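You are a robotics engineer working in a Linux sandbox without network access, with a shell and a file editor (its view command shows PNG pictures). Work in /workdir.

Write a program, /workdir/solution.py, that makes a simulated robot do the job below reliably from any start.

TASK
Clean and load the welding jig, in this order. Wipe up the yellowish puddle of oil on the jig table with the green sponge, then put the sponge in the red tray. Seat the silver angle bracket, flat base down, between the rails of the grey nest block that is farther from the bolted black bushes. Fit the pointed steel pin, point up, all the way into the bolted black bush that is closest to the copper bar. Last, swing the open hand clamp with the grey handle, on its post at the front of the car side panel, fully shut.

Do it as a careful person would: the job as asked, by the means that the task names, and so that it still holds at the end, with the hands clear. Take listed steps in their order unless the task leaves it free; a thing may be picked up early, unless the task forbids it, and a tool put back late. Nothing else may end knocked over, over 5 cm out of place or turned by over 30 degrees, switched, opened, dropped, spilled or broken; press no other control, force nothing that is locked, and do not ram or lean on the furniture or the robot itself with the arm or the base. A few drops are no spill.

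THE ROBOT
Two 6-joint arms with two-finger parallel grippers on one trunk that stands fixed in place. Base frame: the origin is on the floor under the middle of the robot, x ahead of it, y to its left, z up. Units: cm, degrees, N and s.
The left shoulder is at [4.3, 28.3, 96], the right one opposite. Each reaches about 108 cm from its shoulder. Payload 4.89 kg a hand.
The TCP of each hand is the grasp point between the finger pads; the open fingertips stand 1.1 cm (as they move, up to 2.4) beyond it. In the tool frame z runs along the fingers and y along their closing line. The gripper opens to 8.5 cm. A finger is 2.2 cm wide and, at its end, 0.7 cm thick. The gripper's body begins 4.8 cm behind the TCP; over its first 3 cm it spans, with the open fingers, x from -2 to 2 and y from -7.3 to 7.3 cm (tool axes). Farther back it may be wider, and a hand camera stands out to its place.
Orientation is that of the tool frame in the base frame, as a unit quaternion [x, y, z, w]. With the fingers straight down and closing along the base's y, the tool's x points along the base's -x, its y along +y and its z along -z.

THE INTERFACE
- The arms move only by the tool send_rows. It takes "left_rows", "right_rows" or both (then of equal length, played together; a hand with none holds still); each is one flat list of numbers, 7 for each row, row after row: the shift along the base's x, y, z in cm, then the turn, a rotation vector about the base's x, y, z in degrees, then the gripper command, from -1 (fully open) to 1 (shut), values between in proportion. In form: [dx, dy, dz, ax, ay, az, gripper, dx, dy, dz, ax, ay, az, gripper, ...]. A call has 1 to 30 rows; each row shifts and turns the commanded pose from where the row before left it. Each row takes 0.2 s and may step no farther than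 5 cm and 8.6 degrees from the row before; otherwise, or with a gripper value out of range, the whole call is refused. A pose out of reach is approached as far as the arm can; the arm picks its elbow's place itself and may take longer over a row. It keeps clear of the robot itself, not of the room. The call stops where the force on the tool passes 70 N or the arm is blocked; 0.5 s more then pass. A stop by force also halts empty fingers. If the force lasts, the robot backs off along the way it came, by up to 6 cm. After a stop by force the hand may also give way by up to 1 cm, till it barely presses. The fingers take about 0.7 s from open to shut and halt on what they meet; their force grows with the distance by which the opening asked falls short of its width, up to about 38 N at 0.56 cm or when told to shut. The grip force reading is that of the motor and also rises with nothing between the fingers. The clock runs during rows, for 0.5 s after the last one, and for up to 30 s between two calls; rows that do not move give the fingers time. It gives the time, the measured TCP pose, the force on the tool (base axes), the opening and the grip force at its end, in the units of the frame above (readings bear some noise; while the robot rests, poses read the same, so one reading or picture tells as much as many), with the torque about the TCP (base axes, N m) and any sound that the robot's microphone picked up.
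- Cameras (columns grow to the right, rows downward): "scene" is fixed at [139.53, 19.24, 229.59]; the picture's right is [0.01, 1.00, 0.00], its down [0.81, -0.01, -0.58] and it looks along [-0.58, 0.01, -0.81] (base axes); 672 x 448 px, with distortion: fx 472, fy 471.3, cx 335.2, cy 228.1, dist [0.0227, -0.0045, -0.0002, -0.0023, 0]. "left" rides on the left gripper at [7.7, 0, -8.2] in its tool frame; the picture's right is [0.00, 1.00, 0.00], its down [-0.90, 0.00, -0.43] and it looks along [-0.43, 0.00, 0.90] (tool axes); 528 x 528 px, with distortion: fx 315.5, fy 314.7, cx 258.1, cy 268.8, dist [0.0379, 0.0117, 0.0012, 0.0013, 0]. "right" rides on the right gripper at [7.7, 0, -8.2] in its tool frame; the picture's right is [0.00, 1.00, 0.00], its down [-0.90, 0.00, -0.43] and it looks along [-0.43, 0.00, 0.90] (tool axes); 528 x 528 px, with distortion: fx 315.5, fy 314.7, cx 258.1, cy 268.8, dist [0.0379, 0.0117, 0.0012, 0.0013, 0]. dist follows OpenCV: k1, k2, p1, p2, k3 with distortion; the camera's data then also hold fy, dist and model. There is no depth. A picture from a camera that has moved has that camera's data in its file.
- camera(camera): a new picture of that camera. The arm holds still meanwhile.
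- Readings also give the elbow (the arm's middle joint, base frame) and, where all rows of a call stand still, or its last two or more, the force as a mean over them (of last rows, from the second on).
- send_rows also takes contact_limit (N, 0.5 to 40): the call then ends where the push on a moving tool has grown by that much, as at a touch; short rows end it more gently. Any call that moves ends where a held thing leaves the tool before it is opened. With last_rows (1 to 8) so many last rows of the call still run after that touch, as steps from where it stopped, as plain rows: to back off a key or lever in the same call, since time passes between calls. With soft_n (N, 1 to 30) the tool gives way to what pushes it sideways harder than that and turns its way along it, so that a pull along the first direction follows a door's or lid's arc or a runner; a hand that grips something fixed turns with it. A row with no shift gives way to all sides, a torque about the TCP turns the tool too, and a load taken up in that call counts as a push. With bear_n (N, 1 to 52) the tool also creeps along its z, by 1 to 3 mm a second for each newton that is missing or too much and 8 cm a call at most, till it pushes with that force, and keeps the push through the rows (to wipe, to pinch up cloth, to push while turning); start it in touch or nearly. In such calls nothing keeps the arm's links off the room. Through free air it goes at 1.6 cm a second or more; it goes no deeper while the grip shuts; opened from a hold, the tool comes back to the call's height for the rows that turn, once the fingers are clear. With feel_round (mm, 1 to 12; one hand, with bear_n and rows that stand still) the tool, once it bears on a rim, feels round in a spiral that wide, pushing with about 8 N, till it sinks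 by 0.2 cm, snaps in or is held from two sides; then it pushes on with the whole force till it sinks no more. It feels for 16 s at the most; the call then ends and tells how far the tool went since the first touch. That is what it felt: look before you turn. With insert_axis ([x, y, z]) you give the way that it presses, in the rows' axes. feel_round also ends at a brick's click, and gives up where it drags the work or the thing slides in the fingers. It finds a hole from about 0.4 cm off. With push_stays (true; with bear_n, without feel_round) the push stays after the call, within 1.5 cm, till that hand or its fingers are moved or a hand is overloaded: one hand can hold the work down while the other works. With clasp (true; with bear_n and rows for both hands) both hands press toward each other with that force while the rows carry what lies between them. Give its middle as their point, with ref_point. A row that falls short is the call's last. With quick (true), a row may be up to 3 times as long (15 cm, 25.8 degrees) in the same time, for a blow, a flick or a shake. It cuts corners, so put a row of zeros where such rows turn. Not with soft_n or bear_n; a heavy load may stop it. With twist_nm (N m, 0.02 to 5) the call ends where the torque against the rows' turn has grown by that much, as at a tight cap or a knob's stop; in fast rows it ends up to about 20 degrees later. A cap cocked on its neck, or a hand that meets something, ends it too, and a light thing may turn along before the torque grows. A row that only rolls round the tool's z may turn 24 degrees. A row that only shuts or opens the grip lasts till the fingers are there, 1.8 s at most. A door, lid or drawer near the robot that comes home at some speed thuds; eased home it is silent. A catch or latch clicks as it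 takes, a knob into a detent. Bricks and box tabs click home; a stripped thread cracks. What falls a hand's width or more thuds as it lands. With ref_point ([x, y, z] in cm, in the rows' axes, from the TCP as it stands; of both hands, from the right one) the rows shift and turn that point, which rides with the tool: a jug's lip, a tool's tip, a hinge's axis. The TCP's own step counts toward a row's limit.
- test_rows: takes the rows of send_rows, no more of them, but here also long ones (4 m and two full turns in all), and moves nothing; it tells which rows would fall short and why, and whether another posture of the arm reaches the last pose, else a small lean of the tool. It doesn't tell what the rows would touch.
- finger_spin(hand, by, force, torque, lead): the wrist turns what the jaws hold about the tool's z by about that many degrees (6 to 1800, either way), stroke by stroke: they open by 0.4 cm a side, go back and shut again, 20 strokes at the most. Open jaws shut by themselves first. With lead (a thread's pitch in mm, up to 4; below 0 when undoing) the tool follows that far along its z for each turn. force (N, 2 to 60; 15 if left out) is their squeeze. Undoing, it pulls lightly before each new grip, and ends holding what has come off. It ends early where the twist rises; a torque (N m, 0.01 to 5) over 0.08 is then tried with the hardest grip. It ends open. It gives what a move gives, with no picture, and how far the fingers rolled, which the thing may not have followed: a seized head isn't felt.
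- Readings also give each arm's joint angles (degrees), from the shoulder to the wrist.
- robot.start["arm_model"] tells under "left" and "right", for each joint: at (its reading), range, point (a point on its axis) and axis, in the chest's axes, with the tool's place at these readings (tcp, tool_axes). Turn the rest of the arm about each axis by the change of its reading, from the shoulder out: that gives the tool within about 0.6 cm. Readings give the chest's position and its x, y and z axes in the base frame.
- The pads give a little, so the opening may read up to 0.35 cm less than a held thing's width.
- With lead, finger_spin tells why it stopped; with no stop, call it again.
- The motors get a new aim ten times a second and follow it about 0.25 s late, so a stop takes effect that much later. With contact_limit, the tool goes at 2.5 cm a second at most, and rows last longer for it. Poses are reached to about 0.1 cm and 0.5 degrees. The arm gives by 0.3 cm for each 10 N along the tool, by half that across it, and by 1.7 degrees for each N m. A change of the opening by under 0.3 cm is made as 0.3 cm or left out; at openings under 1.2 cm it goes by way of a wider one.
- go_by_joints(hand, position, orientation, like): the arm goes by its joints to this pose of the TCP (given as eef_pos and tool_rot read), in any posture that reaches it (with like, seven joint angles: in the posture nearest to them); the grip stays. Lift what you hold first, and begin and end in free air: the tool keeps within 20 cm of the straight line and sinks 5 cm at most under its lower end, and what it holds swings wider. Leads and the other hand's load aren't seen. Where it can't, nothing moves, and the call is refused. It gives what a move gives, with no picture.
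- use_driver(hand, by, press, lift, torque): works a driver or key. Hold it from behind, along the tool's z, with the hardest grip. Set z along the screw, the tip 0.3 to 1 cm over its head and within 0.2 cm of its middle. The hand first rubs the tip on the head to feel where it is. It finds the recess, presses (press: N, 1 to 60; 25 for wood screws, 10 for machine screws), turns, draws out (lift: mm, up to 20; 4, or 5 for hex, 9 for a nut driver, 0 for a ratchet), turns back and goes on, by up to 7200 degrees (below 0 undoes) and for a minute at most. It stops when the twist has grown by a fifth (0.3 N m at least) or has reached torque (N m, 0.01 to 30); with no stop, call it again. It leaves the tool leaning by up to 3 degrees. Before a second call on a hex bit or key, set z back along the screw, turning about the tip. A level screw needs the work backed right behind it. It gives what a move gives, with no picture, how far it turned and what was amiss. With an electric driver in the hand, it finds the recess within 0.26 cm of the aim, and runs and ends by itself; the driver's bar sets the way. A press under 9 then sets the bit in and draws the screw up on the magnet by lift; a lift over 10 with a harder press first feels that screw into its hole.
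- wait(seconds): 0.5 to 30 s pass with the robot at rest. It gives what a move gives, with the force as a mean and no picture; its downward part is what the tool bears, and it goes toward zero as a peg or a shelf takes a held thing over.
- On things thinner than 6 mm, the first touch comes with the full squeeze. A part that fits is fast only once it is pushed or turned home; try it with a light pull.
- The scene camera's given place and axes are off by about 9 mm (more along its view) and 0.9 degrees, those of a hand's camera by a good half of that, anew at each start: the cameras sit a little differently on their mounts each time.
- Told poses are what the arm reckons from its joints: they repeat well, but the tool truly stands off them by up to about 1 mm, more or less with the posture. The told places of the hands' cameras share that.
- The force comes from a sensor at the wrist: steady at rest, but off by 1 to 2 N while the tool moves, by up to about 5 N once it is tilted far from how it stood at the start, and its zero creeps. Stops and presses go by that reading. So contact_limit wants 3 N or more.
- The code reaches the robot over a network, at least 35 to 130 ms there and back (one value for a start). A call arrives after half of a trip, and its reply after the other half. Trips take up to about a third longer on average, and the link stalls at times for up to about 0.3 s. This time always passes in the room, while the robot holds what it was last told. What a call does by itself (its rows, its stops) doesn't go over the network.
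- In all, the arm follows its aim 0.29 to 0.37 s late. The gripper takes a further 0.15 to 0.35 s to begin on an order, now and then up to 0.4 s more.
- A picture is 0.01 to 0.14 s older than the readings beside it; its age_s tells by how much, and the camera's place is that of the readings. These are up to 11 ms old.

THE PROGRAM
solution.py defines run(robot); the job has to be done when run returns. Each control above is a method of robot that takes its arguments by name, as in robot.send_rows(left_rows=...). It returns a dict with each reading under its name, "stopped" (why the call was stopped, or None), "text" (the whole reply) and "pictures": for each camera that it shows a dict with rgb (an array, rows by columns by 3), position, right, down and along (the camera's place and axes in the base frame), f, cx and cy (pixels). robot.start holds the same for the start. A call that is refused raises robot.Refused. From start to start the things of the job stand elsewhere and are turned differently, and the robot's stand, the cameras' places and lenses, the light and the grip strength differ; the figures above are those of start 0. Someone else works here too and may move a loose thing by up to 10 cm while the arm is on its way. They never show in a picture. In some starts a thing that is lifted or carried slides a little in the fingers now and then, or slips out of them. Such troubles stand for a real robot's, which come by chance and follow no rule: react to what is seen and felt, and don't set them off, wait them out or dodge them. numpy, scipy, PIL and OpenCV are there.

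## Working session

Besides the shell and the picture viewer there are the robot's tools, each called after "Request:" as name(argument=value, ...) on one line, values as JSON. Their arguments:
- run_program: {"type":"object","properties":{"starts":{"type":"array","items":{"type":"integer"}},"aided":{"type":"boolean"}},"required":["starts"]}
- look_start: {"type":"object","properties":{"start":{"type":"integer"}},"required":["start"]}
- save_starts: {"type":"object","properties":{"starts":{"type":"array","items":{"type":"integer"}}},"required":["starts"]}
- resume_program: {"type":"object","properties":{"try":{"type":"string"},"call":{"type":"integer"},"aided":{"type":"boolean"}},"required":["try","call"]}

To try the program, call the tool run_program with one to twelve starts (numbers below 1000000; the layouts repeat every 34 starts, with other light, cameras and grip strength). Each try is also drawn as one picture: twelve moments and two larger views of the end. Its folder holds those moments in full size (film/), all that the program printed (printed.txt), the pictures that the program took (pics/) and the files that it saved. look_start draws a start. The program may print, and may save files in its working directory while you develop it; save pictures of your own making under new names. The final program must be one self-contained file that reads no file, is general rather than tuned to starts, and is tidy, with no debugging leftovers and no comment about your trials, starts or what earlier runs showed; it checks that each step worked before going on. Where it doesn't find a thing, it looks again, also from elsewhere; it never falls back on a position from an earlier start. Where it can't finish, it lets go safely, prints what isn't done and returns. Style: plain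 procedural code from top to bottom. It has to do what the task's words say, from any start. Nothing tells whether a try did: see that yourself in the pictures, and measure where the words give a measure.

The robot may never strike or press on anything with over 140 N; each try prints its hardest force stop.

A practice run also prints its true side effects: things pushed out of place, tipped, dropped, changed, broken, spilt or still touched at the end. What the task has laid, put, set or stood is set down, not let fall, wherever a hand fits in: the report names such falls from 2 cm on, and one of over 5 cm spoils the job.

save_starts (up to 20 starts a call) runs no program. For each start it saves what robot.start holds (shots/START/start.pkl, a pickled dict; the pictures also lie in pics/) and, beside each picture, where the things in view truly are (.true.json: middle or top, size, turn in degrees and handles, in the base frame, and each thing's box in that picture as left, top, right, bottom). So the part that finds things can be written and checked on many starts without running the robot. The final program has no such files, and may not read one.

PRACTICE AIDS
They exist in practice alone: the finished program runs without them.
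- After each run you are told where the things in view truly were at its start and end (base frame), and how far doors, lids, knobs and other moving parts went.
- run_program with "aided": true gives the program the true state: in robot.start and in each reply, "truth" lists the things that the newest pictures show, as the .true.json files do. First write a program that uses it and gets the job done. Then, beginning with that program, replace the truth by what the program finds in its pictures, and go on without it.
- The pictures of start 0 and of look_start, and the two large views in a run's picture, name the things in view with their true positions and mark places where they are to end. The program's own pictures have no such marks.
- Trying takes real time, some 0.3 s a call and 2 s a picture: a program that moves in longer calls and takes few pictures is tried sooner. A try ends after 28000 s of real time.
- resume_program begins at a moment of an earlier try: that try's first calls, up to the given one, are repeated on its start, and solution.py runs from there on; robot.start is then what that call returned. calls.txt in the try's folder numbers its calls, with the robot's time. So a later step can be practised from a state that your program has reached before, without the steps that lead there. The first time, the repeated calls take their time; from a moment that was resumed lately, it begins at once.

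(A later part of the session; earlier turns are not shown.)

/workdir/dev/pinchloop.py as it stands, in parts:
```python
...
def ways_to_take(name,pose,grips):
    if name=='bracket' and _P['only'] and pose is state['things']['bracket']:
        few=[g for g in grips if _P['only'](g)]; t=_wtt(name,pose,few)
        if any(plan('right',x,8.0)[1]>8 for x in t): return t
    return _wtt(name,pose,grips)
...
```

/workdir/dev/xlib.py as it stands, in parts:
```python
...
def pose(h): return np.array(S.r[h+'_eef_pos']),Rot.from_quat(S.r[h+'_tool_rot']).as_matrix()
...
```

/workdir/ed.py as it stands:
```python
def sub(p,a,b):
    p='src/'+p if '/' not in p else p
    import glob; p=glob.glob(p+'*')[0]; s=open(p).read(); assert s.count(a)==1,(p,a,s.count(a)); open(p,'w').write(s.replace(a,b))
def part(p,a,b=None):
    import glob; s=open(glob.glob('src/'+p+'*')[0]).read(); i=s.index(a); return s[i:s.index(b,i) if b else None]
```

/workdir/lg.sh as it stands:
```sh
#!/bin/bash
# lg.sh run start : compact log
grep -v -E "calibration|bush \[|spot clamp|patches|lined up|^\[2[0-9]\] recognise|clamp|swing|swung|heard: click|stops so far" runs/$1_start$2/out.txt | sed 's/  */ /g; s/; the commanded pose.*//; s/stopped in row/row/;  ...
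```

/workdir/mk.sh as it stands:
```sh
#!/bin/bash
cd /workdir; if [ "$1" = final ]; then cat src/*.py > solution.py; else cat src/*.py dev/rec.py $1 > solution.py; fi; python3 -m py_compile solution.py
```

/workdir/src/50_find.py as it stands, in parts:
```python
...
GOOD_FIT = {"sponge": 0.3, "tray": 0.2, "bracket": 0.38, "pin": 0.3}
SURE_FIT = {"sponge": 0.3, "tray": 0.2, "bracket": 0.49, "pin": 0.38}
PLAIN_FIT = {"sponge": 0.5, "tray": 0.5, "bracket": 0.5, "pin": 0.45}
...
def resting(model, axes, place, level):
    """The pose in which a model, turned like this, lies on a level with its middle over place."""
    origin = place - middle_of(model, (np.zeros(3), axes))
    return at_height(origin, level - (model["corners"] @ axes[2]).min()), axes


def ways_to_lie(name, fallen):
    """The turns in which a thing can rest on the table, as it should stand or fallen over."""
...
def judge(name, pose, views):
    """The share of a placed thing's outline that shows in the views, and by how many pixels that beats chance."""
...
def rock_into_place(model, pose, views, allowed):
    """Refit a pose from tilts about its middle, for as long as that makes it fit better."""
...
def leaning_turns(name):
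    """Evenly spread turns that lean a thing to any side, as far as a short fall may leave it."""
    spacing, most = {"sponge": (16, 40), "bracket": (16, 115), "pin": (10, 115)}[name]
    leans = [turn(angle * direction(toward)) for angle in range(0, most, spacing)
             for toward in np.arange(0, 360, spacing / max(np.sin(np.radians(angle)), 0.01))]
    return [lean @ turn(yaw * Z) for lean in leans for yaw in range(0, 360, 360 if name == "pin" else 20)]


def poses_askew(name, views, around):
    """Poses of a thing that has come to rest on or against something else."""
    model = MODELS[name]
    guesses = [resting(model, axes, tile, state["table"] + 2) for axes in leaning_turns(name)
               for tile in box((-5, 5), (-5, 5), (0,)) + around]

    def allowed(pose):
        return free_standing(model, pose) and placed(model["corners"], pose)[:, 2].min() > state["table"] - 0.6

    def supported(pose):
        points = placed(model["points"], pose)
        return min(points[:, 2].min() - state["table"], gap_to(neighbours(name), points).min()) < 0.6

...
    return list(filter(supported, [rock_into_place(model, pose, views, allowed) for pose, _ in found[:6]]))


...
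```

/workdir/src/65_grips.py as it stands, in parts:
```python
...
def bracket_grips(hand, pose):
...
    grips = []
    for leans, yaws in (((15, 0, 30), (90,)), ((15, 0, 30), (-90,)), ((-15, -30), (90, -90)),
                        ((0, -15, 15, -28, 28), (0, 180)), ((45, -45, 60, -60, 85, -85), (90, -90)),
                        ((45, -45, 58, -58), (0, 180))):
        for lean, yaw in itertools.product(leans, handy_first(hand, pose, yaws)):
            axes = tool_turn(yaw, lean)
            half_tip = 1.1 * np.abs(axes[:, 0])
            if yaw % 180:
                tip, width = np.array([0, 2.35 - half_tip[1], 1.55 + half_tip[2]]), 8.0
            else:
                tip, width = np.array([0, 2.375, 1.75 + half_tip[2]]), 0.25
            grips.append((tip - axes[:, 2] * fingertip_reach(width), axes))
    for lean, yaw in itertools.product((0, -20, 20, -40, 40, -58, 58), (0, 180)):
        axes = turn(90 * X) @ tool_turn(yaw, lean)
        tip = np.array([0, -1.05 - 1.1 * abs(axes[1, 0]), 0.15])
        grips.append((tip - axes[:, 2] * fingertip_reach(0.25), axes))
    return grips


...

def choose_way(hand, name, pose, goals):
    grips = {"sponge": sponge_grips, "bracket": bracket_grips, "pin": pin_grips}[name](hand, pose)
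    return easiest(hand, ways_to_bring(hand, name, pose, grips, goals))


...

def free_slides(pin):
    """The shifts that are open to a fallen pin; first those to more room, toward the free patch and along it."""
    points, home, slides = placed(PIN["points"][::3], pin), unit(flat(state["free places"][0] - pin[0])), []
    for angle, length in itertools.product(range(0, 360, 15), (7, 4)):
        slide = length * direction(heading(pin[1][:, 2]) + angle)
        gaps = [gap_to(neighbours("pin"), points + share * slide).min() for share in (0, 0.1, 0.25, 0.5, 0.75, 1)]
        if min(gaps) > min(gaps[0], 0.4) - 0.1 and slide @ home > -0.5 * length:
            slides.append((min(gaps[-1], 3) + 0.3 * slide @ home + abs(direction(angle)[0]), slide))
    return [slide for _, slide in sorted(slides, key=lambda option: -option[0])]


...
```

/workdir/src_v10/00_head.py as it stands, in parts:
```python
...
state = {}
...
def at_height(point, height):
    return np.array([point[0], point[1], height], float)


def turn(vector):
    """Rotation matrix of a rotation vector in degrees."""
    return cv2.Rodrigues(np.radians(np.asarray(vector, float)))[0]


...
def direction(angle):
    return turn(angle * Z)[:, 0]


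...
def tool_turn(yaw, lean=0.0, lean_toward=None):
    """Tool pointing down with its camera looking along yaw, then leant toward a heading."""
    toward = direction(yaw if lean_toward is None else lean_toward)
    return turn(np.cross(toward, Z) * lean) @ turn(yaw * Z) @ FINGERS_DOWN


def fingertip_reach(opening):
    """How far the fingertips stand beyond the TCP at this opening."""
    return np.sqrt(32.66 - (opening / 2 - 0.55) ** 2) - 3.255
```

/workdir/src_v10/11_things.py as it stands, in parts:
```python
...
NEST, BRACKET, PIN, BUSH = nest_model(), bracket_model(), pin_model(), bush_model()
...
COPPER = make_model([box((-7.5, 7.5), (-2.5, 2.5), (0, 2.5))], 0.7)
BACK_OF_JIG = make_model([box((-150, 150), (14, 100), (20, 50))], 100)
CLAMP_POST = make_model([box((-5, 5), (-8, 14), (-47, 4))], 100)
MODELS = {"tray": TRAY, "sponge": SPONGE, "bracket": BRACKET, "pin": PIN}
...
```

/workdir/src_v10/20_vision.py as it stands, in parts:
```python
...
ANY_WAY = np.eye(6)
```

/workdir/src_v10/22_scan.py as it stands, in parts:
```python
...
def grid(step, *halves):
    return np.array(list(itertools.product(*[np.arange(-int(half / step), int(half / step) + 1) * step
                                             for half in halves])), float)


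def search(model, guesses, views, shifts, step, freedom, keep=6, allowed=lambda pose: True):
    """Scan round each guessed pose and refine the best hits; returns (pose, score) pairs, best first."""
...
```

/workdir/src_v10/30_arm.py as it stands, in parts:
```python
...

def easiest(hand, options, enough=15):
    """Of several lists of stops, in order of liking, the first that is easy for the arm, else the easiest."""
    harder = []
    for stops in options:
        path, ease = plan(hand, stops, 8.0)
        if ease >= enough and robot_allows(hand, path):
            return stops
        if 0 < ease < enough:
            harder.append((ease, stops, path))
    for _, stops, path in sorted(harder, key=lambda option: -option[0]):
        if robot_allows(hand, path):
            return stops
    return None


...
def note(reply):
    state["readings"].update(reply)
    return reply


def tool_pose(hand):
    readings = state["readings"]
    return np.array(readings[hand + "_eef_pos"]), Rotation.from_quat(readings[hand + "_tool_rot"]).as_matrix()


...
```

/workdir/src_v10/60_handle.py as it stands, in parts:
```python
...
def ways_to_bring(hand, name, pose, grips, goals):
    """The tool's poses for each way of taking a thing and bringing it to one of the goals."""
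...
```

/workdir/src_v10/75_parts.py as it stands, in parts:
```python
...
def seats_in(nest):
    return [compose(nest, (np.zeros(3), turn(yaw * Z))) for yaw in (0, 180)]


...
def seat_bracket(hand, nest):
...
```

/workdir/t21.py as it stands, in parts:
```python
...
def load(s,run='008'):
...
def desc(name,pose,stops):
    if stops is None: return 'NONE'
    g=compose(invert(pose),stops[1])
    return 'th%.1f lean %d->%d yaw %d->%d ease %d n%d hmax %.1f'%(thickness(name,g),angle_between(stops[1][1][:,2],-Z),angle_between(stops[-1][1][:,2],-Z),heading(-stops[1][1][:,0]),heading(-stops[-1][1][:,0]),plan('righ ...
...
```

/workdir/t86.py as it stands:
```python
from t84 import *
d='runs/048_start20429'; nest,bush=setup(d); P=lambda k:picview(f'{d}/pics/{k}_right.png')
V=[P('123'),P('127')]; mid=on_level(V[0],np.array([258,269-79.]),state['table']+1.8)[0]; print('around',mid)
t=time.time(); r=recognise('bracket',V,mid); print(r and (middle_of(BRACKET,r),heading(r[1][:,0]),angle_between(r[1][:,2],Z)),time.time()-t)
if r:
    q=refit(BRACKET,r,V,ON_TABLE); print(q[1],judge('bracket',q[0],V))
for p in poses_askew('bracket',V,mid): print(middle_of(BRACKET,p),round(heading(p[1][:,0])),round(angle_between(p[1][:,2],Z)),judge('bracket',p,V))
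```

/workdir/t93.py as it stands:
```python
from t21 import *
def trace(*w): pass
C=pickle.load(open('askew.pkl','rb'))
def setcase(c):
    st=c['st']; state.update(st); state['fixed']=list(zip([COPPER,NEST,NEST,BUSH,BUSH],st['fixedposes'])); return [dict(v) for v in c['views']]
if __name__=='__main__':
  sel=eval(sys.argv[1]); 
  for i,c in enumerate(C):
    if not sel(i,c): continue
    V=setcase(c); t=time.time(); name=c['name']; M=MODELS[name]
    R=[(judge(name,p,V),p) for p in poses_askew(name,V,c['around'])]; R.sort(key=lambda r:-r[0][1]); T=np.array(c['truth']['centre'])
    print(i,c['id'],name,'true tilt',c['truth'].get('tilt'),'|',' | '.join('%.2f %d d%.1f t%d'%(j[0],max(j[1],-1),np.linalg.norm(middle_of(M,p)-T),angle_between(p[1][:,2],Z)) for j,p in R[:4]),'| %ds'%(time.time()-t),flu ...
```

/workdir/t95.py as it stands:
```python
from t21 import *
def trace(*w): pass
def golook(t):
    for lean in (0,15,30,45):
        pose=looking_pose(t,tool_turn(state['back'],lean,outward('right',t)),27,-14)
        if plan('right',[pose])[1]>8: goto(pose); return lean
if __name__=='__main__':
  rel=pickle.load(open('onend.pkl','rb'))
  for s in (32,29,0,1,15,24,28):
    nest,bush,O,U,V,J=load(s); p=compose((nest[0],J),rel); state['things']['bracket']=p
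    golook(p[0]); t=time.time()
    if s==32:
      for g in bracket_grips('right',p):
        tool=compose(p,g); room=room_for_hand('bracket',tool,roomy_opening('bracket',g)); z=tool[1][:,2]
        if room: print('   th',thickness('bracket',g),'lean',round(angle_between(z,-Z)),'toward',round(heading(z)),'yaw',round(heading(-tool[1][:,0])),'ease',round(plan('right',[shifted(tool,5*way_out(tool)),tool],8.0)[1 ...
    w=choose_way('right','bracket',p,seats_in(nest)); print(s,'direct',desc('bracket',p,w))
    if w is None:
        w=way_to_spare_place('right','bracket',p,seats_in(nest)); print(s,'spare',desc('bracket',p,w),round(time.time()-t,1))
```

```bash
cd /workdir && cat > e6.py <<'EOF'
from ed import *
sub('50','"bracket": 0.49, "pin": 0.38}','"bracket": 0.5, "pin": 0.38}')
sub('50','''    found = search(model, guesses, views, grid(0.5, 5, 5, 1) * (1, 1, 2), 0.5, ANY_WAY, 40, allowed)
    return list(filter(supported, [rock_into_place(model, pose, views, allowed) for pose, _ in found[:6]]))
''','''    found = search(model, guesses, views, grid(0.5, 5, 5, 1) * (1, 1, 2), 0.5, ANY_WAY, 60, allowed)
    found.sort(key=lambda result: -judge(name, result[0], views)[1])
    return list(filter(supported, [rock_into_place(model, pose, views, allowed) for pose, _ in found[:8]]))
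''')
EOF
python3 e6.py; export OMP_NUM_THREADS=1 OPENBLAS_NUM_THREADS=1; (python3 t93.py "lambda i,c:c['name']!='bracket'" & (python3 t93.py "lambda i,c:i==8"; python3 t86.py | head -7); wait); ./mk.sh dev/droploop.py
```

```text
3 ('025', 117, 219) pin true tilt 98 | 0.65 144 d0.1 t97 | 0.65 144 d0.1 t97 | 0.64 144 d0.1 t97 | 0.64 144 d0.1 t97 | 10s
11 ('036', 139, 81) sponge true tilt None | 0.81 233 d0.1 t4 | 0.81 233 d0.1 t4 | 0.81 233 d0.1 t4 | 0.81 233 d0.1 t4 | 10s
12 ('036', 139, 108) sponge true tilt None | 0.84 234 d0.1 t21 | 0.84 234 d0.1 t21 | 0.84 234 d0.1 t21 | 0.84 234 d0.1 t21 | 10s
13 ('036', 160, 86) sponge true tilt None | 0.80 230 d0.1 t18 | 0.80 230 d0.1 t18 | 0.80 230 d0.1 t18 | 0.80 230 d0.1 t18 | 11s
21 ('044', 0, 187) pin true tilt 98 | 0.56 109 d0.1 t95 | 0.56 109 d0.1 t96 | 0.56 109 d0.1 t95 | 0.56 109 d0.1 t95 | 11s
8 ('025', 134, 176) bracket true tilt 9 | 0.65 409 d0.2 t10 | 0.53 203 d2.0 t22 | 0.55 185 d1.5 t28 | 0.45 185 d1.7 t113 | 66s
22 ('044', 1, 88) sponge true tilt None | 0.80 214 d0.1 t18 | 0.80 214 d0.1 t18 | 0.80 214 d0.1 t18 | 0.80 214 d0.1 t18 | 12s
23 ('044', 15, 164) pin true tilt 0 | 0.68 132 d0.1 t2 | 0.68 132 d0.1 t2 | 0.68 132 d0.1 t2 | 0.68 132 d0.1 t2 | 11s
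24 ('044', 28, 198) pin true tilt 0 | 0.67 128 d0.1 t1 | 0.67 128 d0.1 t1 | 0.67 128 d0.1 t1 | 0.67 128 d0.1 t1 | 10s
31 ('049', 160, 277) pin true tilt 98 | 0.45 60 d0.3 t90 | 0.44 56 d0.3 t90 | 0.44 55 d0.3 t90 | 0.44 55 d0.5 t87 | 11s
around [64.98 23.81 72.88]
    recognise bracket poses_fallen 41 0.41 [73.74 29.77 73.58] 90
    recognise bracket poses_askew 266 0.59 [68.01 25.27 77.45] 32
(array([68.01, 25.27, 77.45]), np.float64(30.62627798418327), np.float64(31.862725505533064)) 70.90426850318909
0.5809712848302513 (np.float64(0.5877368484258206), np.float64(380.79434686483796))
[68.01 25.27 77.45] 31 32 (np.float64(0.5876169720400464), np.float64(380.6793278564812))
[61.27 22.26 74.9 ] -47 66 (np.float64(0.479430177261276), np.float64(200.8905883718722))
```

Request:
run_program(starts=[168,199,194,186,198,219], aided=true)

```text
start 168: the program ran to its end; ended at 554 s after 343 calls; force stops 0; side effects: pad was laid on the spill, not wiped over it; picture: runs/051_start168/film.png
truly, at the start (base frame, cm): scouring sponge middle [64.4, -9.2, 72.6]; shim tray middle [39.6, 29.7, 72.5], turned -45.0 degrees; gusset bracket middle [75.0, 1.4, 72.8], turned -45.0 degrees; left bracket nest top [67.9, 24.1, 74.0], turned -45.0 degrees; locating pin middle [83.4, -9.9, 75.0], turned -45.0 degrees; left pin bush top [106.1, -16.9, 71.0], turned -45.0 degrees; front middle hand clamp middle [55.8, 51.6, 125.0], turned to 75.0 degrees (shut 0.0, open 75.0)
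truly, at the end (base frame, cm): scouring sponge middle [39.7, 29.7, 73.0]; shim tray middle [39.6, 29.7, 72.5], turned -45.0 degrees; gusset bracket middle [61.8, 14.5, 71.2], turned -39.0 degrees; left bracket nest top [67.9, 24.1, 74.0], turned -45.0 degrees; locating pin middle [106.1, -17.0, 75.0], turned -78.0 degrees; left pin bush top [106.1, -16.9, 71.0], turned -45.0 degrees; front middle hand clamp middle [55.8, 51.6, 125.0], turned to 75.0 degrees (shut 0.0, open 75.0)
truly, parts that move: front middle hand clamp turns from 0 (shut) to 75 (open) degrees: 75 at the start, 75 to 75 on the way, 75 at the end
Beginning anew: dropped.
Beginning anew: the bracket has been moved.
Beginning anew: dropped.
Beginning anew: dropped.
Beginning anew: dropped.
Beginning anew: dropped.
Beginning anew: dropped.
['bracket FAILED after 4: there is no room to take the bracket', 'pin ok 2']
ok cpu 260 MB 270

start 199: the program ran to its end; ended at 494 s after 326 calls; force stops 0; side effects: pad was laid on the spill, not wiped over it; picture: runs/051_start199/film.png
truly, at the start (base frame, cm): scouring sponge middle [60.8, -5.7, 72.6]; shim tray middle [36.1, 33.2, 72.5], turned -45.0 degrees; gusset bracket middle [71.4, 4.9, 72.8], turned -45.0 degrees; left bracket nest top [64.3, 27.6, 74.0], turned -45.0 degrees; locating pin middle [79.9, -6.4, 75.0], turned -45.0 degrees; left pin bush top [102.5, -13.4, 71.0], turned -45.0 degrees; front middle hand clamp middle [52.3, 55.1, 125.0], turned to 75.0 degrees (shut 0.0, open 75.0)
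truly, at the end (base frame, cm): scouring sponge middle [35.9, 33.2, 73.0]; shim tray middle [36.1, 33.2, 72.5], turned -45.0 degrees; gusset bracket middle [64.4, 27.6, 75.8], turned -45.0 degrees; left bracket nest top [64.3, 27.6, 74.0], turned -45.0 degrees; locating pin middle [102.6, -13.5, 75.0], turned 5.0 degrees; left pin bush top [102.5, -13.4, 71.0], turned -45.0 degrees; front middle hand clamp middle [52.3, 55.1, 125.0], turned to 75.0 degrees (shut 0.0, open 75.0); shim middle [128.3, -43.5, 71.1], turned -20.0 degrees
truly, parts that move: front middle hand clamp turns from 0 (shut) to 75 (open) degrees: 75 at the start, 75 to 75 on the way, 75 at the end
Beginning anew: dropped.
Beginning anew: dropped.
Beginning anew: dropped.
Beginning anew: dropped.
Beginning anew: dropped.
Beginning anew: the bracket has been moved.
Beginning anew: dropped.
Beginning anew: dropped.
['bracket ok 5', 'pin ok 2']
ok cpu 298 MB 254

start 194: the program ran to its end; ended at 435 s after 325 calls; force stops 0; side effects: pad was laid on the spill, not wiped over it; picture: runs/051_start194/film.png
truly, at the start (base frame, cm): scouring sponge middle [57.3, -2.1, 72.6]; shim tray middle [32.5, 36.8, 72.5], turned -45.0 degrees; gusset bracket middle [67.9, 8.5, 72.8], turned -45.0 degrees; left bracket nest top [60.8, 31.1, 74.0], turned -45.0 degrees; locating pin middle [76.4, -2.8, 75.0], turned -45.0 degrees; left pin bush top [99.0, -9.9, 71.0], turned -45.0 degrees; front middle hand clamp middle [48.8, 58.7, 125.0], turned to 75.0 degrees (shut 0.0, open 75.0)
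truly, at the end (base frame, cm): scouring sponge middle [32.7, 37.1, 73.0]; shim tray middle [32.5, 36.8, 72.5], turned -45.0 degrees; gusset bracket middle [60.8, 31.1, 75.8], turned -45.0 degrees; left bracket nest top [60.8, 31.1, 74.0], turned -45.0 degrees; locating pin middle [99.1, -9.9, 75.0], turned 72.0 degrees; left pin bush top [99.0, -9.9, 71.0], turned -45.0 degrees; front middle hand clamp middle [48.8, 58.7, 125.0], turned to 75.0 degrees (shut 0.0, open 75.0)
truly, parts that move: front middle hand clamp turns from 0 (shut) to 75 (open) degrees: 75 at the start, 75 to 75 on the way, 75 at the end
Beginning anew: the bracket slipped out of the fingers.
Beginning anew: dropped.
Beginning anew: the bracket slipped out of the fingers.
Beginning anew: dropped.
Beginning anew: dropped.
Beginning anew: dropped.
Beginning anew: dropped.
['bracket ok 5', 'pin ok 2']
ok cpu 126 MB 257

start 186: the program ran to its end; ended at 483 s after 306 calls; force stops 0; side effects: pad was laid on the spill, not wiped over it; picture: runs/051_start186/film.png
truly, at the start (base frame, cm): scouring sponge middle [53.7, -5.7, 72.6]; shim tray middle [29.0, 33.2, 72.5], turned -45.0 degrees; gusset bracket middle [64.3, 4.9, 72.8], turned -45.0 degrees; left bracket nest top [57.3, 27.6, 74.0], turned -45.0 degrees; locating pin middle [72.8, -6.4, 75.0], turned -45.0 degrees; left pin bush top [95.5, -13.4, 71.0], turned -45.0 degrees; front middle hand clamp middle [45.2, 55.1, 125.0], turned to 75.0 degrees (shut 0.0, open 75.0)
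truly, at the end (base frame, cm): scouring sponge middle [29.1, 33.2, 73.0]; shim tray middle [29.0, 33.2, 72.5], turned -45.0 degrees; gusset bracket middle [57.3, 27.6, 75.8], turned -45.0 degrees; left bracket nest top [57.3, 27.6, 74.0], turned -45.0 degrees; locating pin middle [95.4, -13.4, 75.0], turned 45.0 degrees; left pin bush top [95.5, -13.4, 71.0], turned -45.0 degrees; front middle hand clamp middle [45.2, 55.1, 125.0], turned to 75.0 degrees (shut 0.0, open 75.0)
truly, parts that move: front middle hand clamp turns from 0 (shut) to 75 (open) degrees: 75 at the start, 75 to 75 on the way, 75 at the end
Beginning anew: dropped.
Beginning anew: dropped.
Beginning anew: dropped.
Beginning anew: the bracket slipped out of the fingers.
Beginning anew: dropped.
Beginning anew: dropped.
Beginning anew: dropped.
['bracket ok 5', 'pin ok 2']
ok cpu 292 MB 258

start 198: the program ran to its end; ended at 452 s after 293 calls; force stops 0; side effects: pad was laid on the spill, not wiped over it; picture: runs/051_start198/film.png
truly, at the start (base frame, cm): scouring sponge middle [34.0, -57.0, 72.6]; shim tray middle [44.0, -12.0, 72.5], turned -90.0 degrees; gusset bracket middle [49.0, -57.0, 72.8], turned -90.0 degrees; left bracket nest top [60.0, -36.0, 74.0], turned -90.0 degrees; locating pin middle [47.0, -71.0, 75.0], turned -90.0 degrees; left pin bush top [58.0, -92.0, 71.0], turned -90.0 degrees; front middle hand clamp middle [71.0, -8.0, 125.0], turned to 75.0 degrees (shut 0.0, open 75.0); front left hand clamp middle [78.4, 29.7, 119.4], turned to -0.0 degrees (shut 0.0, open 75.0)
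truly, at the end (base frame, cm): scouring sponge middle [44.4, -12.1, 73.0]; shim tray middle [44.0, -12.0, 72.5], turned -90.0 degrees; gusset bracket middle [60.1, -36.0, 75.8], turned -90.0 degrees; left bracket nest top [60.0, -36.0, 74.0], turned -90.0 degrees; locating pin middle [58.0, -92.1, 75.0], turned 6.0 degrees; left pin bush top [58.0, -92.0, 71.0], turned -90.0 degrees; front middle hand clamp middle [71.0, -8.0, 125.0], turned to 75.0 degrees (shut 0.0, open 75.0); front left hand clamp middle [78.4, 29.7, 119.4], turned to -0.0 degrees (shut 0.0, open 75.0)
truly, parts that move: front middle hand clamp turns from 0 (shut) to 75 (open) degrees: 75 at the start, 75 to 75 on the way, 75 at the end; front left hand clamp turns from 0 (shut) to 75 (open) degrees: -0 at the start, -0 to -0 on the way, -0 at the end
Beginning anew: dropped.
Beginning anew: dropped.
Beginning anew: dropped.
Beginning anew: the bracket slipped out of the fingers.
Beginning anew: the bracket slipped out of the fingers.
Beginning anew: the pin slipped out of the fingers.
Beginning anew: dropped.
['bracket ok 5', 'pin ok 2']
ok cpu 270 MB 245

start 219: the program ran to its end; ended at 443 s after 294 calls; force stops 0; side effects: pad was laid on the spill, not wiped over it; picture: runs/051_start219/film.png
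truly, at the start (base frame, cm): scouring sponge middle [57.3, -9.2, 72.6]; shim tray middle [32.5, 29.7, 72.5], turned -45.0 degrees; gusset bracket middle [67.9, 1.4, 72.8], turned -45.0 degrees; left bracket nest top [60.8, 24.0, 74.0], turned -45.0 degrees; locating pin middle [76.4, -9.9, 75.0], turned -45.0 degrees; left pin bush top [99.0, -17.0, 71.0], turned -45.0 degrees; front middle hand clamp middle [48.8, 51.6, 125.0], turned to 75.0 degrees (shut 0.0, open 75.0)
truly, at the end (base frame, cm): scouring sponge middle [32.3, 29.7, 73.0]; shim tray middle [32.5, 29.7, 72.5], turned -45.0 degrees; gusset bracket middle [60.9, 24.1, 75.8], turned -45.0 degrees; left bracket nest top [60.8, 24.0, 74.0], turned -45.0 degrees; locating pin middle [90.8, -14.5, 72.2], turned -96.0 degrees; left pin bush top [99.0, -17.0, 71.0], turned -45.0 degrees; front middle hand clamp middle [48.8, 51.6, 125.0], turned to 75.0 degrees (shut 0.0, open 75.0)
truly, parts that move: front middle hand clamp turns from 0 (shut) to 75 (open) degrees: 75 at the start, 75 to 75 on the way, 75 at the end
Beginning anew: dropped.
Beginning anew: dropped.
Beginning anew: dropped.
Beginning anew: dropped.
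Beginning anew: dropped.
Beginning anew: dropped.
Beginning anew: dropped.
['bracket ok 5', 'pin FAILED after 2: the right hand did not arrive: out of reach']
ok cpu 146 MB 245
```

```bash
cd /workdir && ./lg.sh 051 168 | grep -E "bracket" | sed -n 4,70p; echo; ./lg.sh 051 219 | tail -28
```

```text
[59] locate bracket [75.13 1.58 71.06] 0.6
[60] way bracket True lean 15.0 15.0 yaw 45.01 45.04 8.0 36.24
[63] still bracket [-0.13 -0.06 0. ] 0.58
[67] still bracket [-0.03 -0.03 0. ] 0.63
[71] FAULT drop bracket [70.38 16.49 78.38]
[78] TRUTH seen gusset bracket [72.7 15.3 74.7] -46.0 33
[78] locate bracket [69.84 21.4 71.06] 0.29
[81] recognise bracket poses_askew 229 0.58 [72.89 15.42 74.34] 33
[82] way bracket True lean 35.93 15.0 yaw 35.07 45.04 8.0 35.98
[83] TRUTH moved gusset bracket [72.7 15.3 74.7] [68.6 9.6 72.8] -51.0 0
[85] TRUTH seen gusset bracket [68.6 9.6 72.8] -51.0 0
[85] still bracket [0.35 0.1 0. ] 0.1
[85] MISHAP the bracket has been moved
[89] locate bracket [71.77 15.78 72.83] 0.12
[92] recognise bracket poses_standing 450 0.63 [68.65 9.68 72.86] 0
[92] recognise bracket poses_standing 453 0.63 [68.64 9.67 72.86] 0
[93] way bracket True lean 15.0 15.0 yaw 39.96 45.04 8.0 36.28
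[96] still bracket [-0.03 -0.03 0. ] 0.6
[101] still bracket [-0.04 -0.03 0. ] 0.62
[105] FAULT drop bracket [68.29 16.74 78.35]
[112] TRUTH seen gusset bracket [64.6 13. 72.8] 1.0 0
[112] locate bracket [68.52 21.84 71.06] 0.29
[115] recognise bracket poses_standing 501 0.65 [64.75 13.07 72.86] 0
[116] way bracket True lean 15.0 15.0 yaw 91.48 45.04 8.0 36.33
[119] still bracket [-0.06 -0.01 0. ] 0.63
[124] still bracket [-0.01 -0.04 0. ] 0.65
[128] FAULT drop bracket [65.93 17.02 78.52]
[135] TRUTH seen gusset bracket [62.6 14.6 72.8] -34.0 0
[135] locate bracket [66.71 20.03 71.06] 0.26
[138] recognise bracket poses_standing 307 0.53 [62.74 14.73 72.86] 0
[138] recognise bracket poses_standing 337 0.56 [62.76 14.76 72.86] 0
[139] way bracket True lean 15.0 15.0 yaw 55.64 45.04 8.0 36.41
[142] still bracket [-0.14 -0.1 0. ] 0.64
[146] still bracket [-0.08 -0.08 0. ] 0.57
[150] FAULT drop bracket [64.5 17.66 78.44]
[157] TRUTH seen gusset bracket [61.8 14.5 71.2] -39.0 145
[157] locate bracket [66.52 21.5 71.06] 0.36
[160] recognise bracket poses_askew 207 0.56 [61. 14.58 73.71] 107

[219] recognise pin poses_fallen 27 0.36 [ 94.69 -32.59 72.2 ] 97
[226] way pin False lean 25.0 25.0 yaw -125.27 -135.0 1.8 22.63
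[229] still pin [-0.09 0.1 0. ] 0.45
[232] TRUTH seen locating pin [ 95.2 -33. 72.2] 138.0 98
[232] still pin [ 0.1 -0.23 0. ] 0.52
[235] gripped [-0.02 0. 0. ] 0.55
[245] TRUTH seen locating pin [57.3 -9.1 72.2] 126.0 98
[245] locate pin [ 54.46 -11.85 72.7 ] 0.63
[248] recognise pin poses_fallen 101 0.63 [57.22 -9. 72.2 ] 97
[249] way pin True lean 45.0 52.0 yaw 45.98 60.0 1.8 18.4
[252] still pin [0. 0.06 0. ] 0.63
[256] still pin [-0.04 -0.06 0. ] 0.64
[258] gripped [-0.02 -0.1 0. ] 0.64
[260] FAULT drop pin [ 70.8 -11.84 75.11]
[261] MISHAP dropped
[267] TRUTH seen locating pin [ 73.6 -11.7 72.2] 95.0 98
[267] locate pin [ 74.81 -13.13 70.98] 0.0
[270] recognise pin poses_fallen 101 0.63 [ 73.55 -11.62 72.2 ] 97
[270] recognise pin poses_fallen 101 0.63 [ 73.55 -11.62 72.2 ] 97
[271] way pin True lean 37.0 60.0 yaw 46.46 60.0 1.8 1.13
[274] still pin [-0.01 -0.01 0. ] 0.67
[279] still pin [0.02 0.06 0. ] 0.65
[281] gripped [-0.01 -0.05 0. ] 0.6
[285] truth held [ 0.09 -0.04 -0.01] yaw -49.0 tilt 75 est yaw 142.0 tilt 74.5
[285] in hand pin 0.58 0.65 [0. 0. 0.02] [ 0. 1.09 -0. ]
[285] bush 0.63 [ 0.01 -0.02 0. ]
[288] TEXT: right hand out of reach, approached as far as the arm can: row 18 (row 18: joint 6 at its end (1 is at the shoulder); short by 0
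[291] TRUTH moved locating pin [ 91.2 -14.3 72.8] [ 90.8 -14.5 72.2] -96.0 98
```

```bash
cd /workdir && cp -r src src_v11 && grep -n "def tool_turn" -A8 src/00_head.py && grep -n "HAND_BALLS\|LEAST_WRIST\|ATTEMPTS" src/00_head.py src/1*.py && grep -n "choose_way\|easiest(" src/*.py && cat > e7.py <<'EOF'
from ed import *
sub('50','''    """Evenly spread turns that lean a thing to any side, as far as a short fall may leave it."""
    spacing, most = {"sponge": (16, 40), "bracket": (16, 115), "pin": (10, 115)}[name]''','''    """Evenly spread turns that lean a thing to any side, as far as a fall may leave it."""
    spacing, most = {"sponge": (16, 40), "bracket": (16, 180), "pin": (10, 115)}[name]''')
sub('65','''    for lean, yaw in itertools.product((0, -20, 20, -40, 40, -58, 58), (0, 180)):
''','''    for roll, yaw in itertools.product((150, 165, 180, 195), (90, -90)):
        axes = turn(roll * X) @ tool_turn(yaw)
        grips.append((np.array([0, 1.3, 1.3]) - axes[:, 2] * fingertip_reach(8.0), axes))
    for lean, yaw in itertools.product((0, -20, 20, -40, 40, -58, 58), (0, 180)):
''')
sub('65','''    """Grips across the bracket's gusseted ends, best with its base in view, then pinches of its wall or its base."""
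''','''    """Grips across the bracket's ends, best with its base in view, and pinches of its wall; then, for a bracket
    that has fallen over, grips across its ends from beneath and pinches of its base."""
''')
a=part('65','def choose_way(','def free_slides(')
sub('65',a,'''def choose_way(hand, name, pose, goals, least=3):
    grips = {"sponge": sponge_grips, "bracket": bracket_grips, "pin": pin_grips}[name](hand, pose)
    return easiest(hand, ways_to_bring(hand, name, pose, grips, goals), least=least)


def way_to_spare_place(hand, name, pose, goals):
    """A way to lay a part on a free patch of the table, from where it can be brought to one of the goals.

    An upturned bracket is set down on the edge of its wall, rolled far enough to settle on the wall.
    """
    model = MODELS[name]
    lying = max(ways_to_lie(name, False) + ways_to_lie(name, True), key=lambda axes: axes[2] @ pose[1][2])
    short_by = turn(-35 * X) if name == "bracket" and pose[1][2, 2] < -0.6 else np.eye(3)
    spares = [(turn(yaw * Z) @ lying, place) for yaw in range(0, 360, 45) for place in state["free places"]]
    spares = (resting(model, axes @ short_by, place, state["table"]) for axes, place in spares
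              if choose_way(hand, name, resting(model, axes, place, state["table"]), goals))
    return choose_way(hand, name, pose, list(itertools.islice(spares, 6)), 0)


''')
sub('30','def easiest(hand, options, enough=15):','def easiest(hand, options, enough=15, least=0):')
sub('30','if 0 < ease < enough:','if least < ease < enough:')
EOF
python3 e7.py; cat > t99.py <<'EOF'
from t95 import *
for s in (32,29,0,1,15,24,28):
  for yaw,du,dv in ((6,2.5,-11),(186,2.5,-11),(90,12,-12),(-60,12,-12)):
    nest,bush,O,U,V,J=load(s); p=resting(BRACKET,J@turn(yaw*Z)@turn(144.4*X),O+du*U+dv*V,state['table']); state['things']['bracket']=p
    golook(p[0]); t=time.time()
    w=choose_way('right','bracket',p,seats_in(nest)) or way_to_spare_place('right','bracket',p,seats_in(nest)); print(s,yaw,len(ways_to_take('bracket',p,bracket_grips('right',p))),desc('bracket',p,w),round(time.time()-t,1),flush=True)
EOF
OMP_NUM_THREADS=1 python3 t99.py
```

```text
98:def tool_turn(yaw, lean=0.0, lean_toward=None):
99-    """Tool pointing down with its camera looking along yaw, then leant toward a heading."""
100-    toward = direction(yaw if lean_toward is None else lean_toward)
101-    return turn(np.cross(toward, Z) * lean) @ turn(yaw * Z) @ FINGERS_DOWN
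102-
103-
104-def fingertip_reach(opening):
105-    """How far the fingertips stand beyond the TCP at this opening."""
106-    return np.sqrt(32.66 - (opening / 2 - 0.55) ** 2) - 3.255
src/00_head.py:20:HAND_BALLS = np.array([[0, 0, -24.2, 6], [0, 0, -12, 4.5], [*CAMERA_ON_TOOL, 2.5],
src/00_head.py:23:CRUISING_HEIGHT, LEAST_WRIST_HEIGHT = 12.5, 10.5
src/00_head.py:24:ATTEMPTS = 10
src/30_arm.py:139:def easiest(hand, options, enough=15):
src/30_arm.py:255:    stops = easiest(hand, options, 8)
src/60_handle.py:157:    path = easiest(hand, paths, 5) or max(paths, key=lambda path: plan(hand, path)[1])
src/65_grips.py:58:def choose_way(hand, name, pose, goals):
src/65_grips.py:60:    return easiest(hand, ways_to_bring(hand, name, pose, grips, goals))
src/65_grips.py:68:    spares = (spare for spare in spares if choose_way(hand, name, spare, goals))
src/65_grips.py:69:    return choose_way(hand, name, pose, list(itertools.islice(spares, 6)))
src/65_grips.py:125:        direct = choose_way(hand, name, pose, goals)
src/65_grips.py:128:            stops = easiest(hand, ways_to_drag(hand, pose), 8) if name == "pin" and pose[1][2, 2] < 0.5 else None
src/70_wipe.py:53:    stops = easiest(hand, ways_to_take("sponge", pose, sponge_grips(hand, pose, (3.3, 4.1))))
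src/70_wipe.py:81:    stroke = easiest(hand, [ends for _, ends in sorted(options, key=lambda option: option[0])[:25]])
src/80_clamp.py:47:    stops = easiest(hand, options, 8)
src/80_clamp.py:95:                and plan(hand, stops, 8.0)[1] > 8 and easiest(hand, [stops], 8):
32 6 3 NONE 6.5
32 186 6 th8.0 lean 35->55 yaw 51->85 ease 5 n21 hmax 3.3 7.1
32 90 5 th8.0 lean 50->39 yaw 135->-5 ease 5 n28 hmax 4.2 7.5
32 -60 6 th8.0 lean 35->55 yaw 165->130 ease 5 n21 hmax 3.2 7.2
29 6 3 NONE 6.3
29 186 6 th8.0 lean 35->55 yaw 51->84 ease 5 n21 hmax 3.3 6.9
29 90 5 th8.0 lean 50->39 yaw 135->-5 ease 5 n28 hmax 4.2 7.4
29 -60 6 th8.0 lean 35->55 yaw 165->130 ease 5 n21 hmax 3.2 7.0
0 6 3 NONE 6.8
0 186 6 th8.0 lean 35->55 yaw 50->40 ease 5 n18 hmax 2.8 7.6
0 90 5 th8.0 lean 50->39 yaw 134->-5 ease 5 n28 hmax 4.2 8.1
0 -60 6 th8.0 lean 50->40 yaw -15->-5 ease 5 n18 hmax 3.1 8.4
1 6 3 NONE 6.9
1 186 6 th8.0 lean 35->55 yaw 50->40 ease 5 n18 hmax 2.8 7.6
1 90 5 th8.0 lean 50->40 yaw 134->-5 ease 5 n28 hmax 4.2 7.8
1 -60 6 th8.0 lean 50->40 yaw -15->-5 ease 5 n18 hmax 3.1 7.9
15 6 3 NONE 6.1
15 186 6 th8.0 lean 35->55 yaw 51->40 ease 5 n18 hmax 2.8 7.1
15 90 5 th8.0 lean 50->40 yaw 135->-5 ease 5 n28 hmax 4.2 7.4
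15 -60 6 th8.0 lean 50->39 yaw -14->-5 ease 5 n18 hmax 3.1 7.8
24 6 3 NONE 6.3
24 186 6 th8.0 lean 35->55 yaw 51->40 ease 5 n18 hmax 2.8 7.3
24 90 5 th8.0 lean 50->40 yaw 135->-5 ease 5 n28 hmax 4.2 7.6
24 -60 6 th8.0 lean 35->54 yaw 165->40 ease 5 n27 hmax 3.8 7.6
28 6 3 NONE 6.7
28 186 6 th8.0 lean 35->55 yaw 5->85 ease 5 n24 hmax 4.0 7.7
28 90 5 th8.0 lean 50->40 yaw 89->-50 ease 5 n28 hmax 4.2 7.7
28 -60 6 th8.0 lean 50->40 yaw -60->-50 ease 5 n18 hmax 3.1 7.6
```

```bash
cd /workdir && cat > e8.py <<'EOF'
from ed import *
a=part('65','def way_to_spare_place(','def free_slides(')
sub('65',a,'''def way_to_spare_place(hand, name, pose, goals):
    """A way to lay a part on a free patch of the table, from where it can be brought to one of the goals.

    An upturned bracket is rolled far enough to settle on its wall; where the arm cannot do that, it is turned round.
    """
    model, upturned = MODELS[name], name == "bracket" and pose[1][2, 2] < -0.6
    lying = max(ways_to_lie(name, False) + ways_to_lie(name, True), key=lambda axes: axes[2] @ pose[1][2])
    spares = [(turn(yaw * Z) @ lying, place) for yaw in range(0, 360, 45) for place in state["free places"]]
    spares = (resting(model, axes @ turn(-35 * upturned * X), place, state["table"]) for axes, place in spares
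              if choose_way(hand, name, resting(model, axes, place, state["table"]), goals))
    stops = choose_way(hand, name, pose, list(itertools.islice(spares, 6)), 0)
    if stops is None and upturned:
        spares = [resting(model, turn(180 * Z) @ pose[1], place, state["table"]) for place in state["free places"]]
        stops = choose_way(hand, name, pose, spares, 0)
    return stops


''')
sub('65','(150, 165, 180, 195), (90, -90)','(165, 180, 150, 215, 195, 240), (90, -90)')
EOF
python3 e8.py; sed -i 's/((6,2.5,-11),(186,2.5,-11),(90,12,-12),(-60,12,-12))/((6,2.5,-11),(20,10,-9))/' t99.py; OMP_NUM_THREADS=1 python3 t99.py; python3 - <<'EOF'
import pickle
log=pickle.load(open('/workdir/runs/051_start168/log.pkl','rb'))
for i in range(148,162): print(i,log[i][0],log[i][2].get('clock'))
EOF
sed -n 145,200p runs/051_start168/calls.txt | tr '\n' ';'; wc -c runs/051_start168/state.pkl
```

```text
32 6 7 th8.0 lean 0->0 yaw 51->-128 ease 28 n29 hmax 1.2 6.3
32 20 8 th8.0 lean 0->0 yaw 65->-114 ease 41 n29 hmax 5.4 6.8
29 6 7 th8.0 lean 0->0 yaw 51->-128 ease 23 n29 hmax 1.2 6.9
29 20 8 th8.0 lean 0->0 yaw 65->-114 ease 37 n29 hmax 5.4 6.7
0 6 7 th8.0 lean 0->0 yaw 50->-129 ease 21 n29 hmax 1.2 7.2
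0 20 8 th8.0 lean 0->0 yaw 64->-115 ease 35 n29 hmax 5.4 7.1
1 6 7 th8.0 lean 35->35 yaw 50->-129 ease 28 n38 hmax 2.9 6.6
1 20 8 th8.0 lean 35->35 yaw 64->-115 ease 28 n38 hmax 5.5 6.6
15 6 7 th8.0 lean 0->0 yaw 51->-128 ease 25 n29 hmax 1.2 6.8
15 20 8 th8.0 lean 0->0 yaw 65->-114 ease 39 n29 hmax 5.4 6.8
24 6 7 th8.0 lean 20->20 yaw 51->-128 ease 20 n34 hmax 2.1 6.8
24 20 8 th8.0 lean 0->0 yaw 65->-114 ease 33 n29 hmax 5.4 6.7
28 6 7 th8.0 lean 0->0 yaw -174->5 ease 14 n29 hmax 5.4 8.8
28 20 8 th8.0 lean 24->24 yaw 19->-160 ease 16 n35 hmax 5.5 8.2
148 camera None
149 send_rows 214.3
150 send_rows 215.4
151 send_rows 217.4
152 send_rows 218.3
153 send_rows 219.5
154 send_rows 220.4
155 test_rows None
156 send_rows 222.0
157 camera None
158 test_rows None
159 send_rows 225.0
160 camera None
161 test_rows None
145 210.5 s send_rows;146 210.6 s camera;147 212.6 s send_rows;148 212.7 s camera;149 214.3 s send_rows;150 215.4 s send_rows;151 217.4 s send_rows;152 218.3 s send_rows;153 219.5 s send_rows;154 220.4 s send_rows;155 220.5 s test_rows;156 222.0 s send_rows;157 222.1 s camera;158 222.4 s test_rows;159 225.0 s send_rows;160 225.1 s camera;161 255.2 s test_rows;162 255.7 s test_rows;163 256.2 s test_rows;164 256.8 s test_rows;165 257.4 s test_rows;166 257.9 s test_rows;167 258.9 s send_rows;168 259.9 s send_rows;169 260.0 s test_rows;170 262.7 s send_rows;171 262.8 s camera;172 278.8 s test_rows;173 284.7 s send_rows;174 286.4 s send_rows;175 286.6 s camera;176 287.5 s send_rows;177 288.4 s send_rows;178 290.8 s send_rows;179 290.9 s camera;180 292.2 s send_rows;181 292.3 s camera;182 293.4 s send_rows;183 295.0 s send_rows;184 296.9 s send_rows;185 297.9 s send_rows;186 298.8 s send_rows;187 298.9 s test_rows;188 305.2 s send_rows;189 305.4 s camera;190 305.6 s test_rows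;191 308.3 s send_rows;192 308.4 s camera;193 321.3 s test_rows;194 321.9 s test_rows;195 322.6 s test_rows;196 323.5 s test_rows;197 324.2 s test_rows;198 327.3 s test_rows;199 328.7 s test_rows;200 334.3 s send_rows;4602 runs/051_start168/state.pkl
```

```bash
cd /workdir && cat > mkres.py <<'EOF'
import pickle,base64,sys
st=pickle.load(open(sys.argv[1]+'/state.pkl','rb'))
open('dev/res2.py','w').write(f'''
def _run(robot):
    import base64
    st=_pk.loads(base64.b64decode({base64.b64encode(pickle.dumps(st))!r})); state.clear(); state.update(st); fp=st['fixedposes']; hand='right'
    state.update(robot=robot,readings=dict(robot.start),held=None,blocked=[],fixed=list(zip([COPPER,NEST,NEST,BUSH,BUSH],fp)))
    nest,bush=fp[1],fp[3]; V=direction(st['back']); U=np.cross(V,Z); O=at_height(nest[0],st['table']); J=turn((st['back']-90)*Z)
    state['room']=[(BACK_OF_JIG,(O,J)),(CLAMP_POST,(at_height(O-28*U+11*V,117.5),J))]
    note(robot.wait(seconds=0.5)); state['aims']={{h:tool_pose(h) for h in('left','right')}}; state['grips']={{'left':-1.0,'right':-1.0}}
    state['things'].update(pin=(O+35*U-13*V,np.eye(3)),bracket=(O+U-3*V,J))
    seat_bracket(hand,nest); print('seated')
''')
EOF
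python3 mkres.py runs/051_start168 && ./mk.sh dev/res2.py
```

```text
(no output)
```

Request:
resume_program(try="051_start168", call=154, aided=true)

```text
start 168: the program ran to its end; ended at 443 s after 131 calls; force stops 0; side effects: pad was laid on the spill, not wiped over it; picture: runs/052_start168/film.png
truly, at the start (base frame, cm): scouring sponge middle [64.4, -9.2, 72.6]; shim tray middle [39.6, 29.7, 72.5], turned -45.0 degrees; gusset bracket middle [75.0, 1.4, 72.8], turned -45.0 degrees; left bracket nest top [67.9, 24.1, 74.0], turned -45.0 degrees; locating pin middle [83.4, -9.9, 75.0], turned -45.0 degrees; left pin bush top [106.1, -16.9, 71.0], turned -45.0 degrees; front middle hand clamp middle [55.8, 51.6, 125.0], turned to 75.0 degrees (shut 0.0, open 75.0)
truly, at the end (base frame, cm): scouring sponge middle [39.7, 29.7, 73.0]; shim tray middle [39.6, 29.7, 72.5], turned -45.0 degrees; gusset bracket middle [68.0, 24.1, 75.8], turned -45.0 degrees; left bracket nest top [67.9, 24.1, 74.0], turned -45.0 degrees; locating pin middle [83.4, -9.9, 75.0], turned -45.0 degrees; left pin bush top [106.1, -16.9, 71.0], turned -45.0 degrees; front middle hand clamp middle [55.8, 51.6, 125.0], turned to 75.0 degrees (shut 0.0, open 75.0)
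truly, parts that move: front middle hand clamp turns from 0 (shut) to 75 (open) degrees: 75 at the start, 75 to 75 on the way, 75 at the end
seated
ok cpu 217 MB 167
```

```bash
cd /workdir && ./lg.sh 052 168
```

```text
[4] TRUTH seen gusset bracket [61.8 14.5 71.2] -39.0 145
[4] TRUTH seen locating pin [83.4 -9.9 75. ] -45.0 0
[4] locate bracket [66.8 21.18 71.06] 0.33
[7] recognise bracket poses_askew 222 0.59 [61.06 14.56 73.54] 107
[7] recognise bracket poses_askew 272 0.7 [61.91 14.63 71.08] 146
[14] way bracket False lean 18.9 18.9 yaw 51.51 -128.49 8.0 27.46
[17] still bracket [-0.04 -0.07 0. ] 0.73
[20] still bracket [-0.01 0.03 0. ] 0.7
[22] gripped [ 0.04 -0.02 -0.02] 0.6
[32] TRUTH seen gusset bracket [64.3 -8.9 71.2] 141.0 145
[32] locate bracket [63.64 -9.82 72.8 ] 0.65
[35] recognise bracket poses_standing 107 0.39 [70.03 0.64 72.86] 0
[35] recognise bracket poses_standing 132 0.42 [69.78 0.88 72.86] 0
[35] recognise bracket poses_askew 223 0.7 [64.29 -8.82 71.26] 143
[42] way bracket False lean 37.32 55.0 yaw 50.99 130.0 8.0 5.55
[45] still bracket [-0.01 -0.11 0. ] 0.62
[50] still bracket [0.08 0.13 0. ] 0.57
[52] gripped [ 0.03 -0.02 -0.01] 0.52
[57] TRUTH moved gusset bracket [64.3 -9. 74.5] [63.5 -8.1 73.5] -142.0 90
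[62] TRUTH seen gusset bracket [63.5 -8.1 73.5] -142.0 90
[62] locate bracket [63.69 -8.23 75.18] 0.51
[65] recognise bracket poses_standing 129 0.42 [70.11 0.62 72.86] 0
[65] recognise bracket poses_fallen 168 0.54 [63.57 -7.98 73.56] 90
[66] way bracket True lean 45.0 45.0 yaw -51.6 45.04 8.0 11.12
[69] still bracket [-0.17 0.05 0. ] 0.62
[74] still bracket [0.02 0. 0. ] 0.69
[76] gripped [-0.01 0.02 -0.01] 0.72
[80] truth held [-0. 0.05 -0.02] yaw -45.0 tilt 0 est yaw -45.3 tilt 0.5
[80] in hand bracket 0.63 0.66 [-0.02 -0. 0.02] [-0. -0.96 0. ]
[80] nest 0.36 [-0. 0.01 -0.07] [0. 0. 0.07]
[88] down bracket 0.82
[90] truth held [ 0.05 -0.02 -0.07] yaw -45.0 tilt 1 est yaw -44.6 tilt 0.3
[90] in hand bracket 0.64 0.65 [-0.01 0. 0.01] [ 0. -0.8 0. ]
[90] nest 0.33 [-0. -0.11 -0.05] [ 0. 0. -0.46]
[97] down bracket 1.25
[99] truth held [ 0.16 -0.04 -0.1 ] yaw -45.0 tilt 0 est yaw -45.4 tilt 0.3
[99] in hand bracket 0.65 0.67 [ 0.01 0. -0.02] [0. 1.46 0. ]
[99] nest 0.33 [-0.06 0.05 -0.01] [0. 0. 0.03]
[105] down bracket 0.82
[107] truth held [ 0.11 -0.05 -0.03] yaw -45.0 tilt 0 est yaw -44.7 tilt 0.3
[107] in hand bracket 0.64 0.65 [-0.01 -0. 0. ] [ 0. -0.77 -0. ]
[107] nest 0.36 [-0. -0.12 -0.03] [0. 0. 0.53]
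[113] down bracket 1.22
[115] truth held [ 0.05 -0. -0.08] yaw -45.0 tilt 0 est yaw -44.7 tilt 0.2
[115] in hand bracket 0.65 0.66 [-0.01 -0. 0. ] [-0. -0.69 -0. ]
[115] nest 0.34 [-0.01 -0.07 -0.02] [0. 0. 0.07]
[122] down bracket 0.04
[128] TRUTH seen gusset bracket [68. 24.1 75.8] -45.0 0
[131] seated 0.71 [-0.07 -0.11 -0.12] 0.65
```

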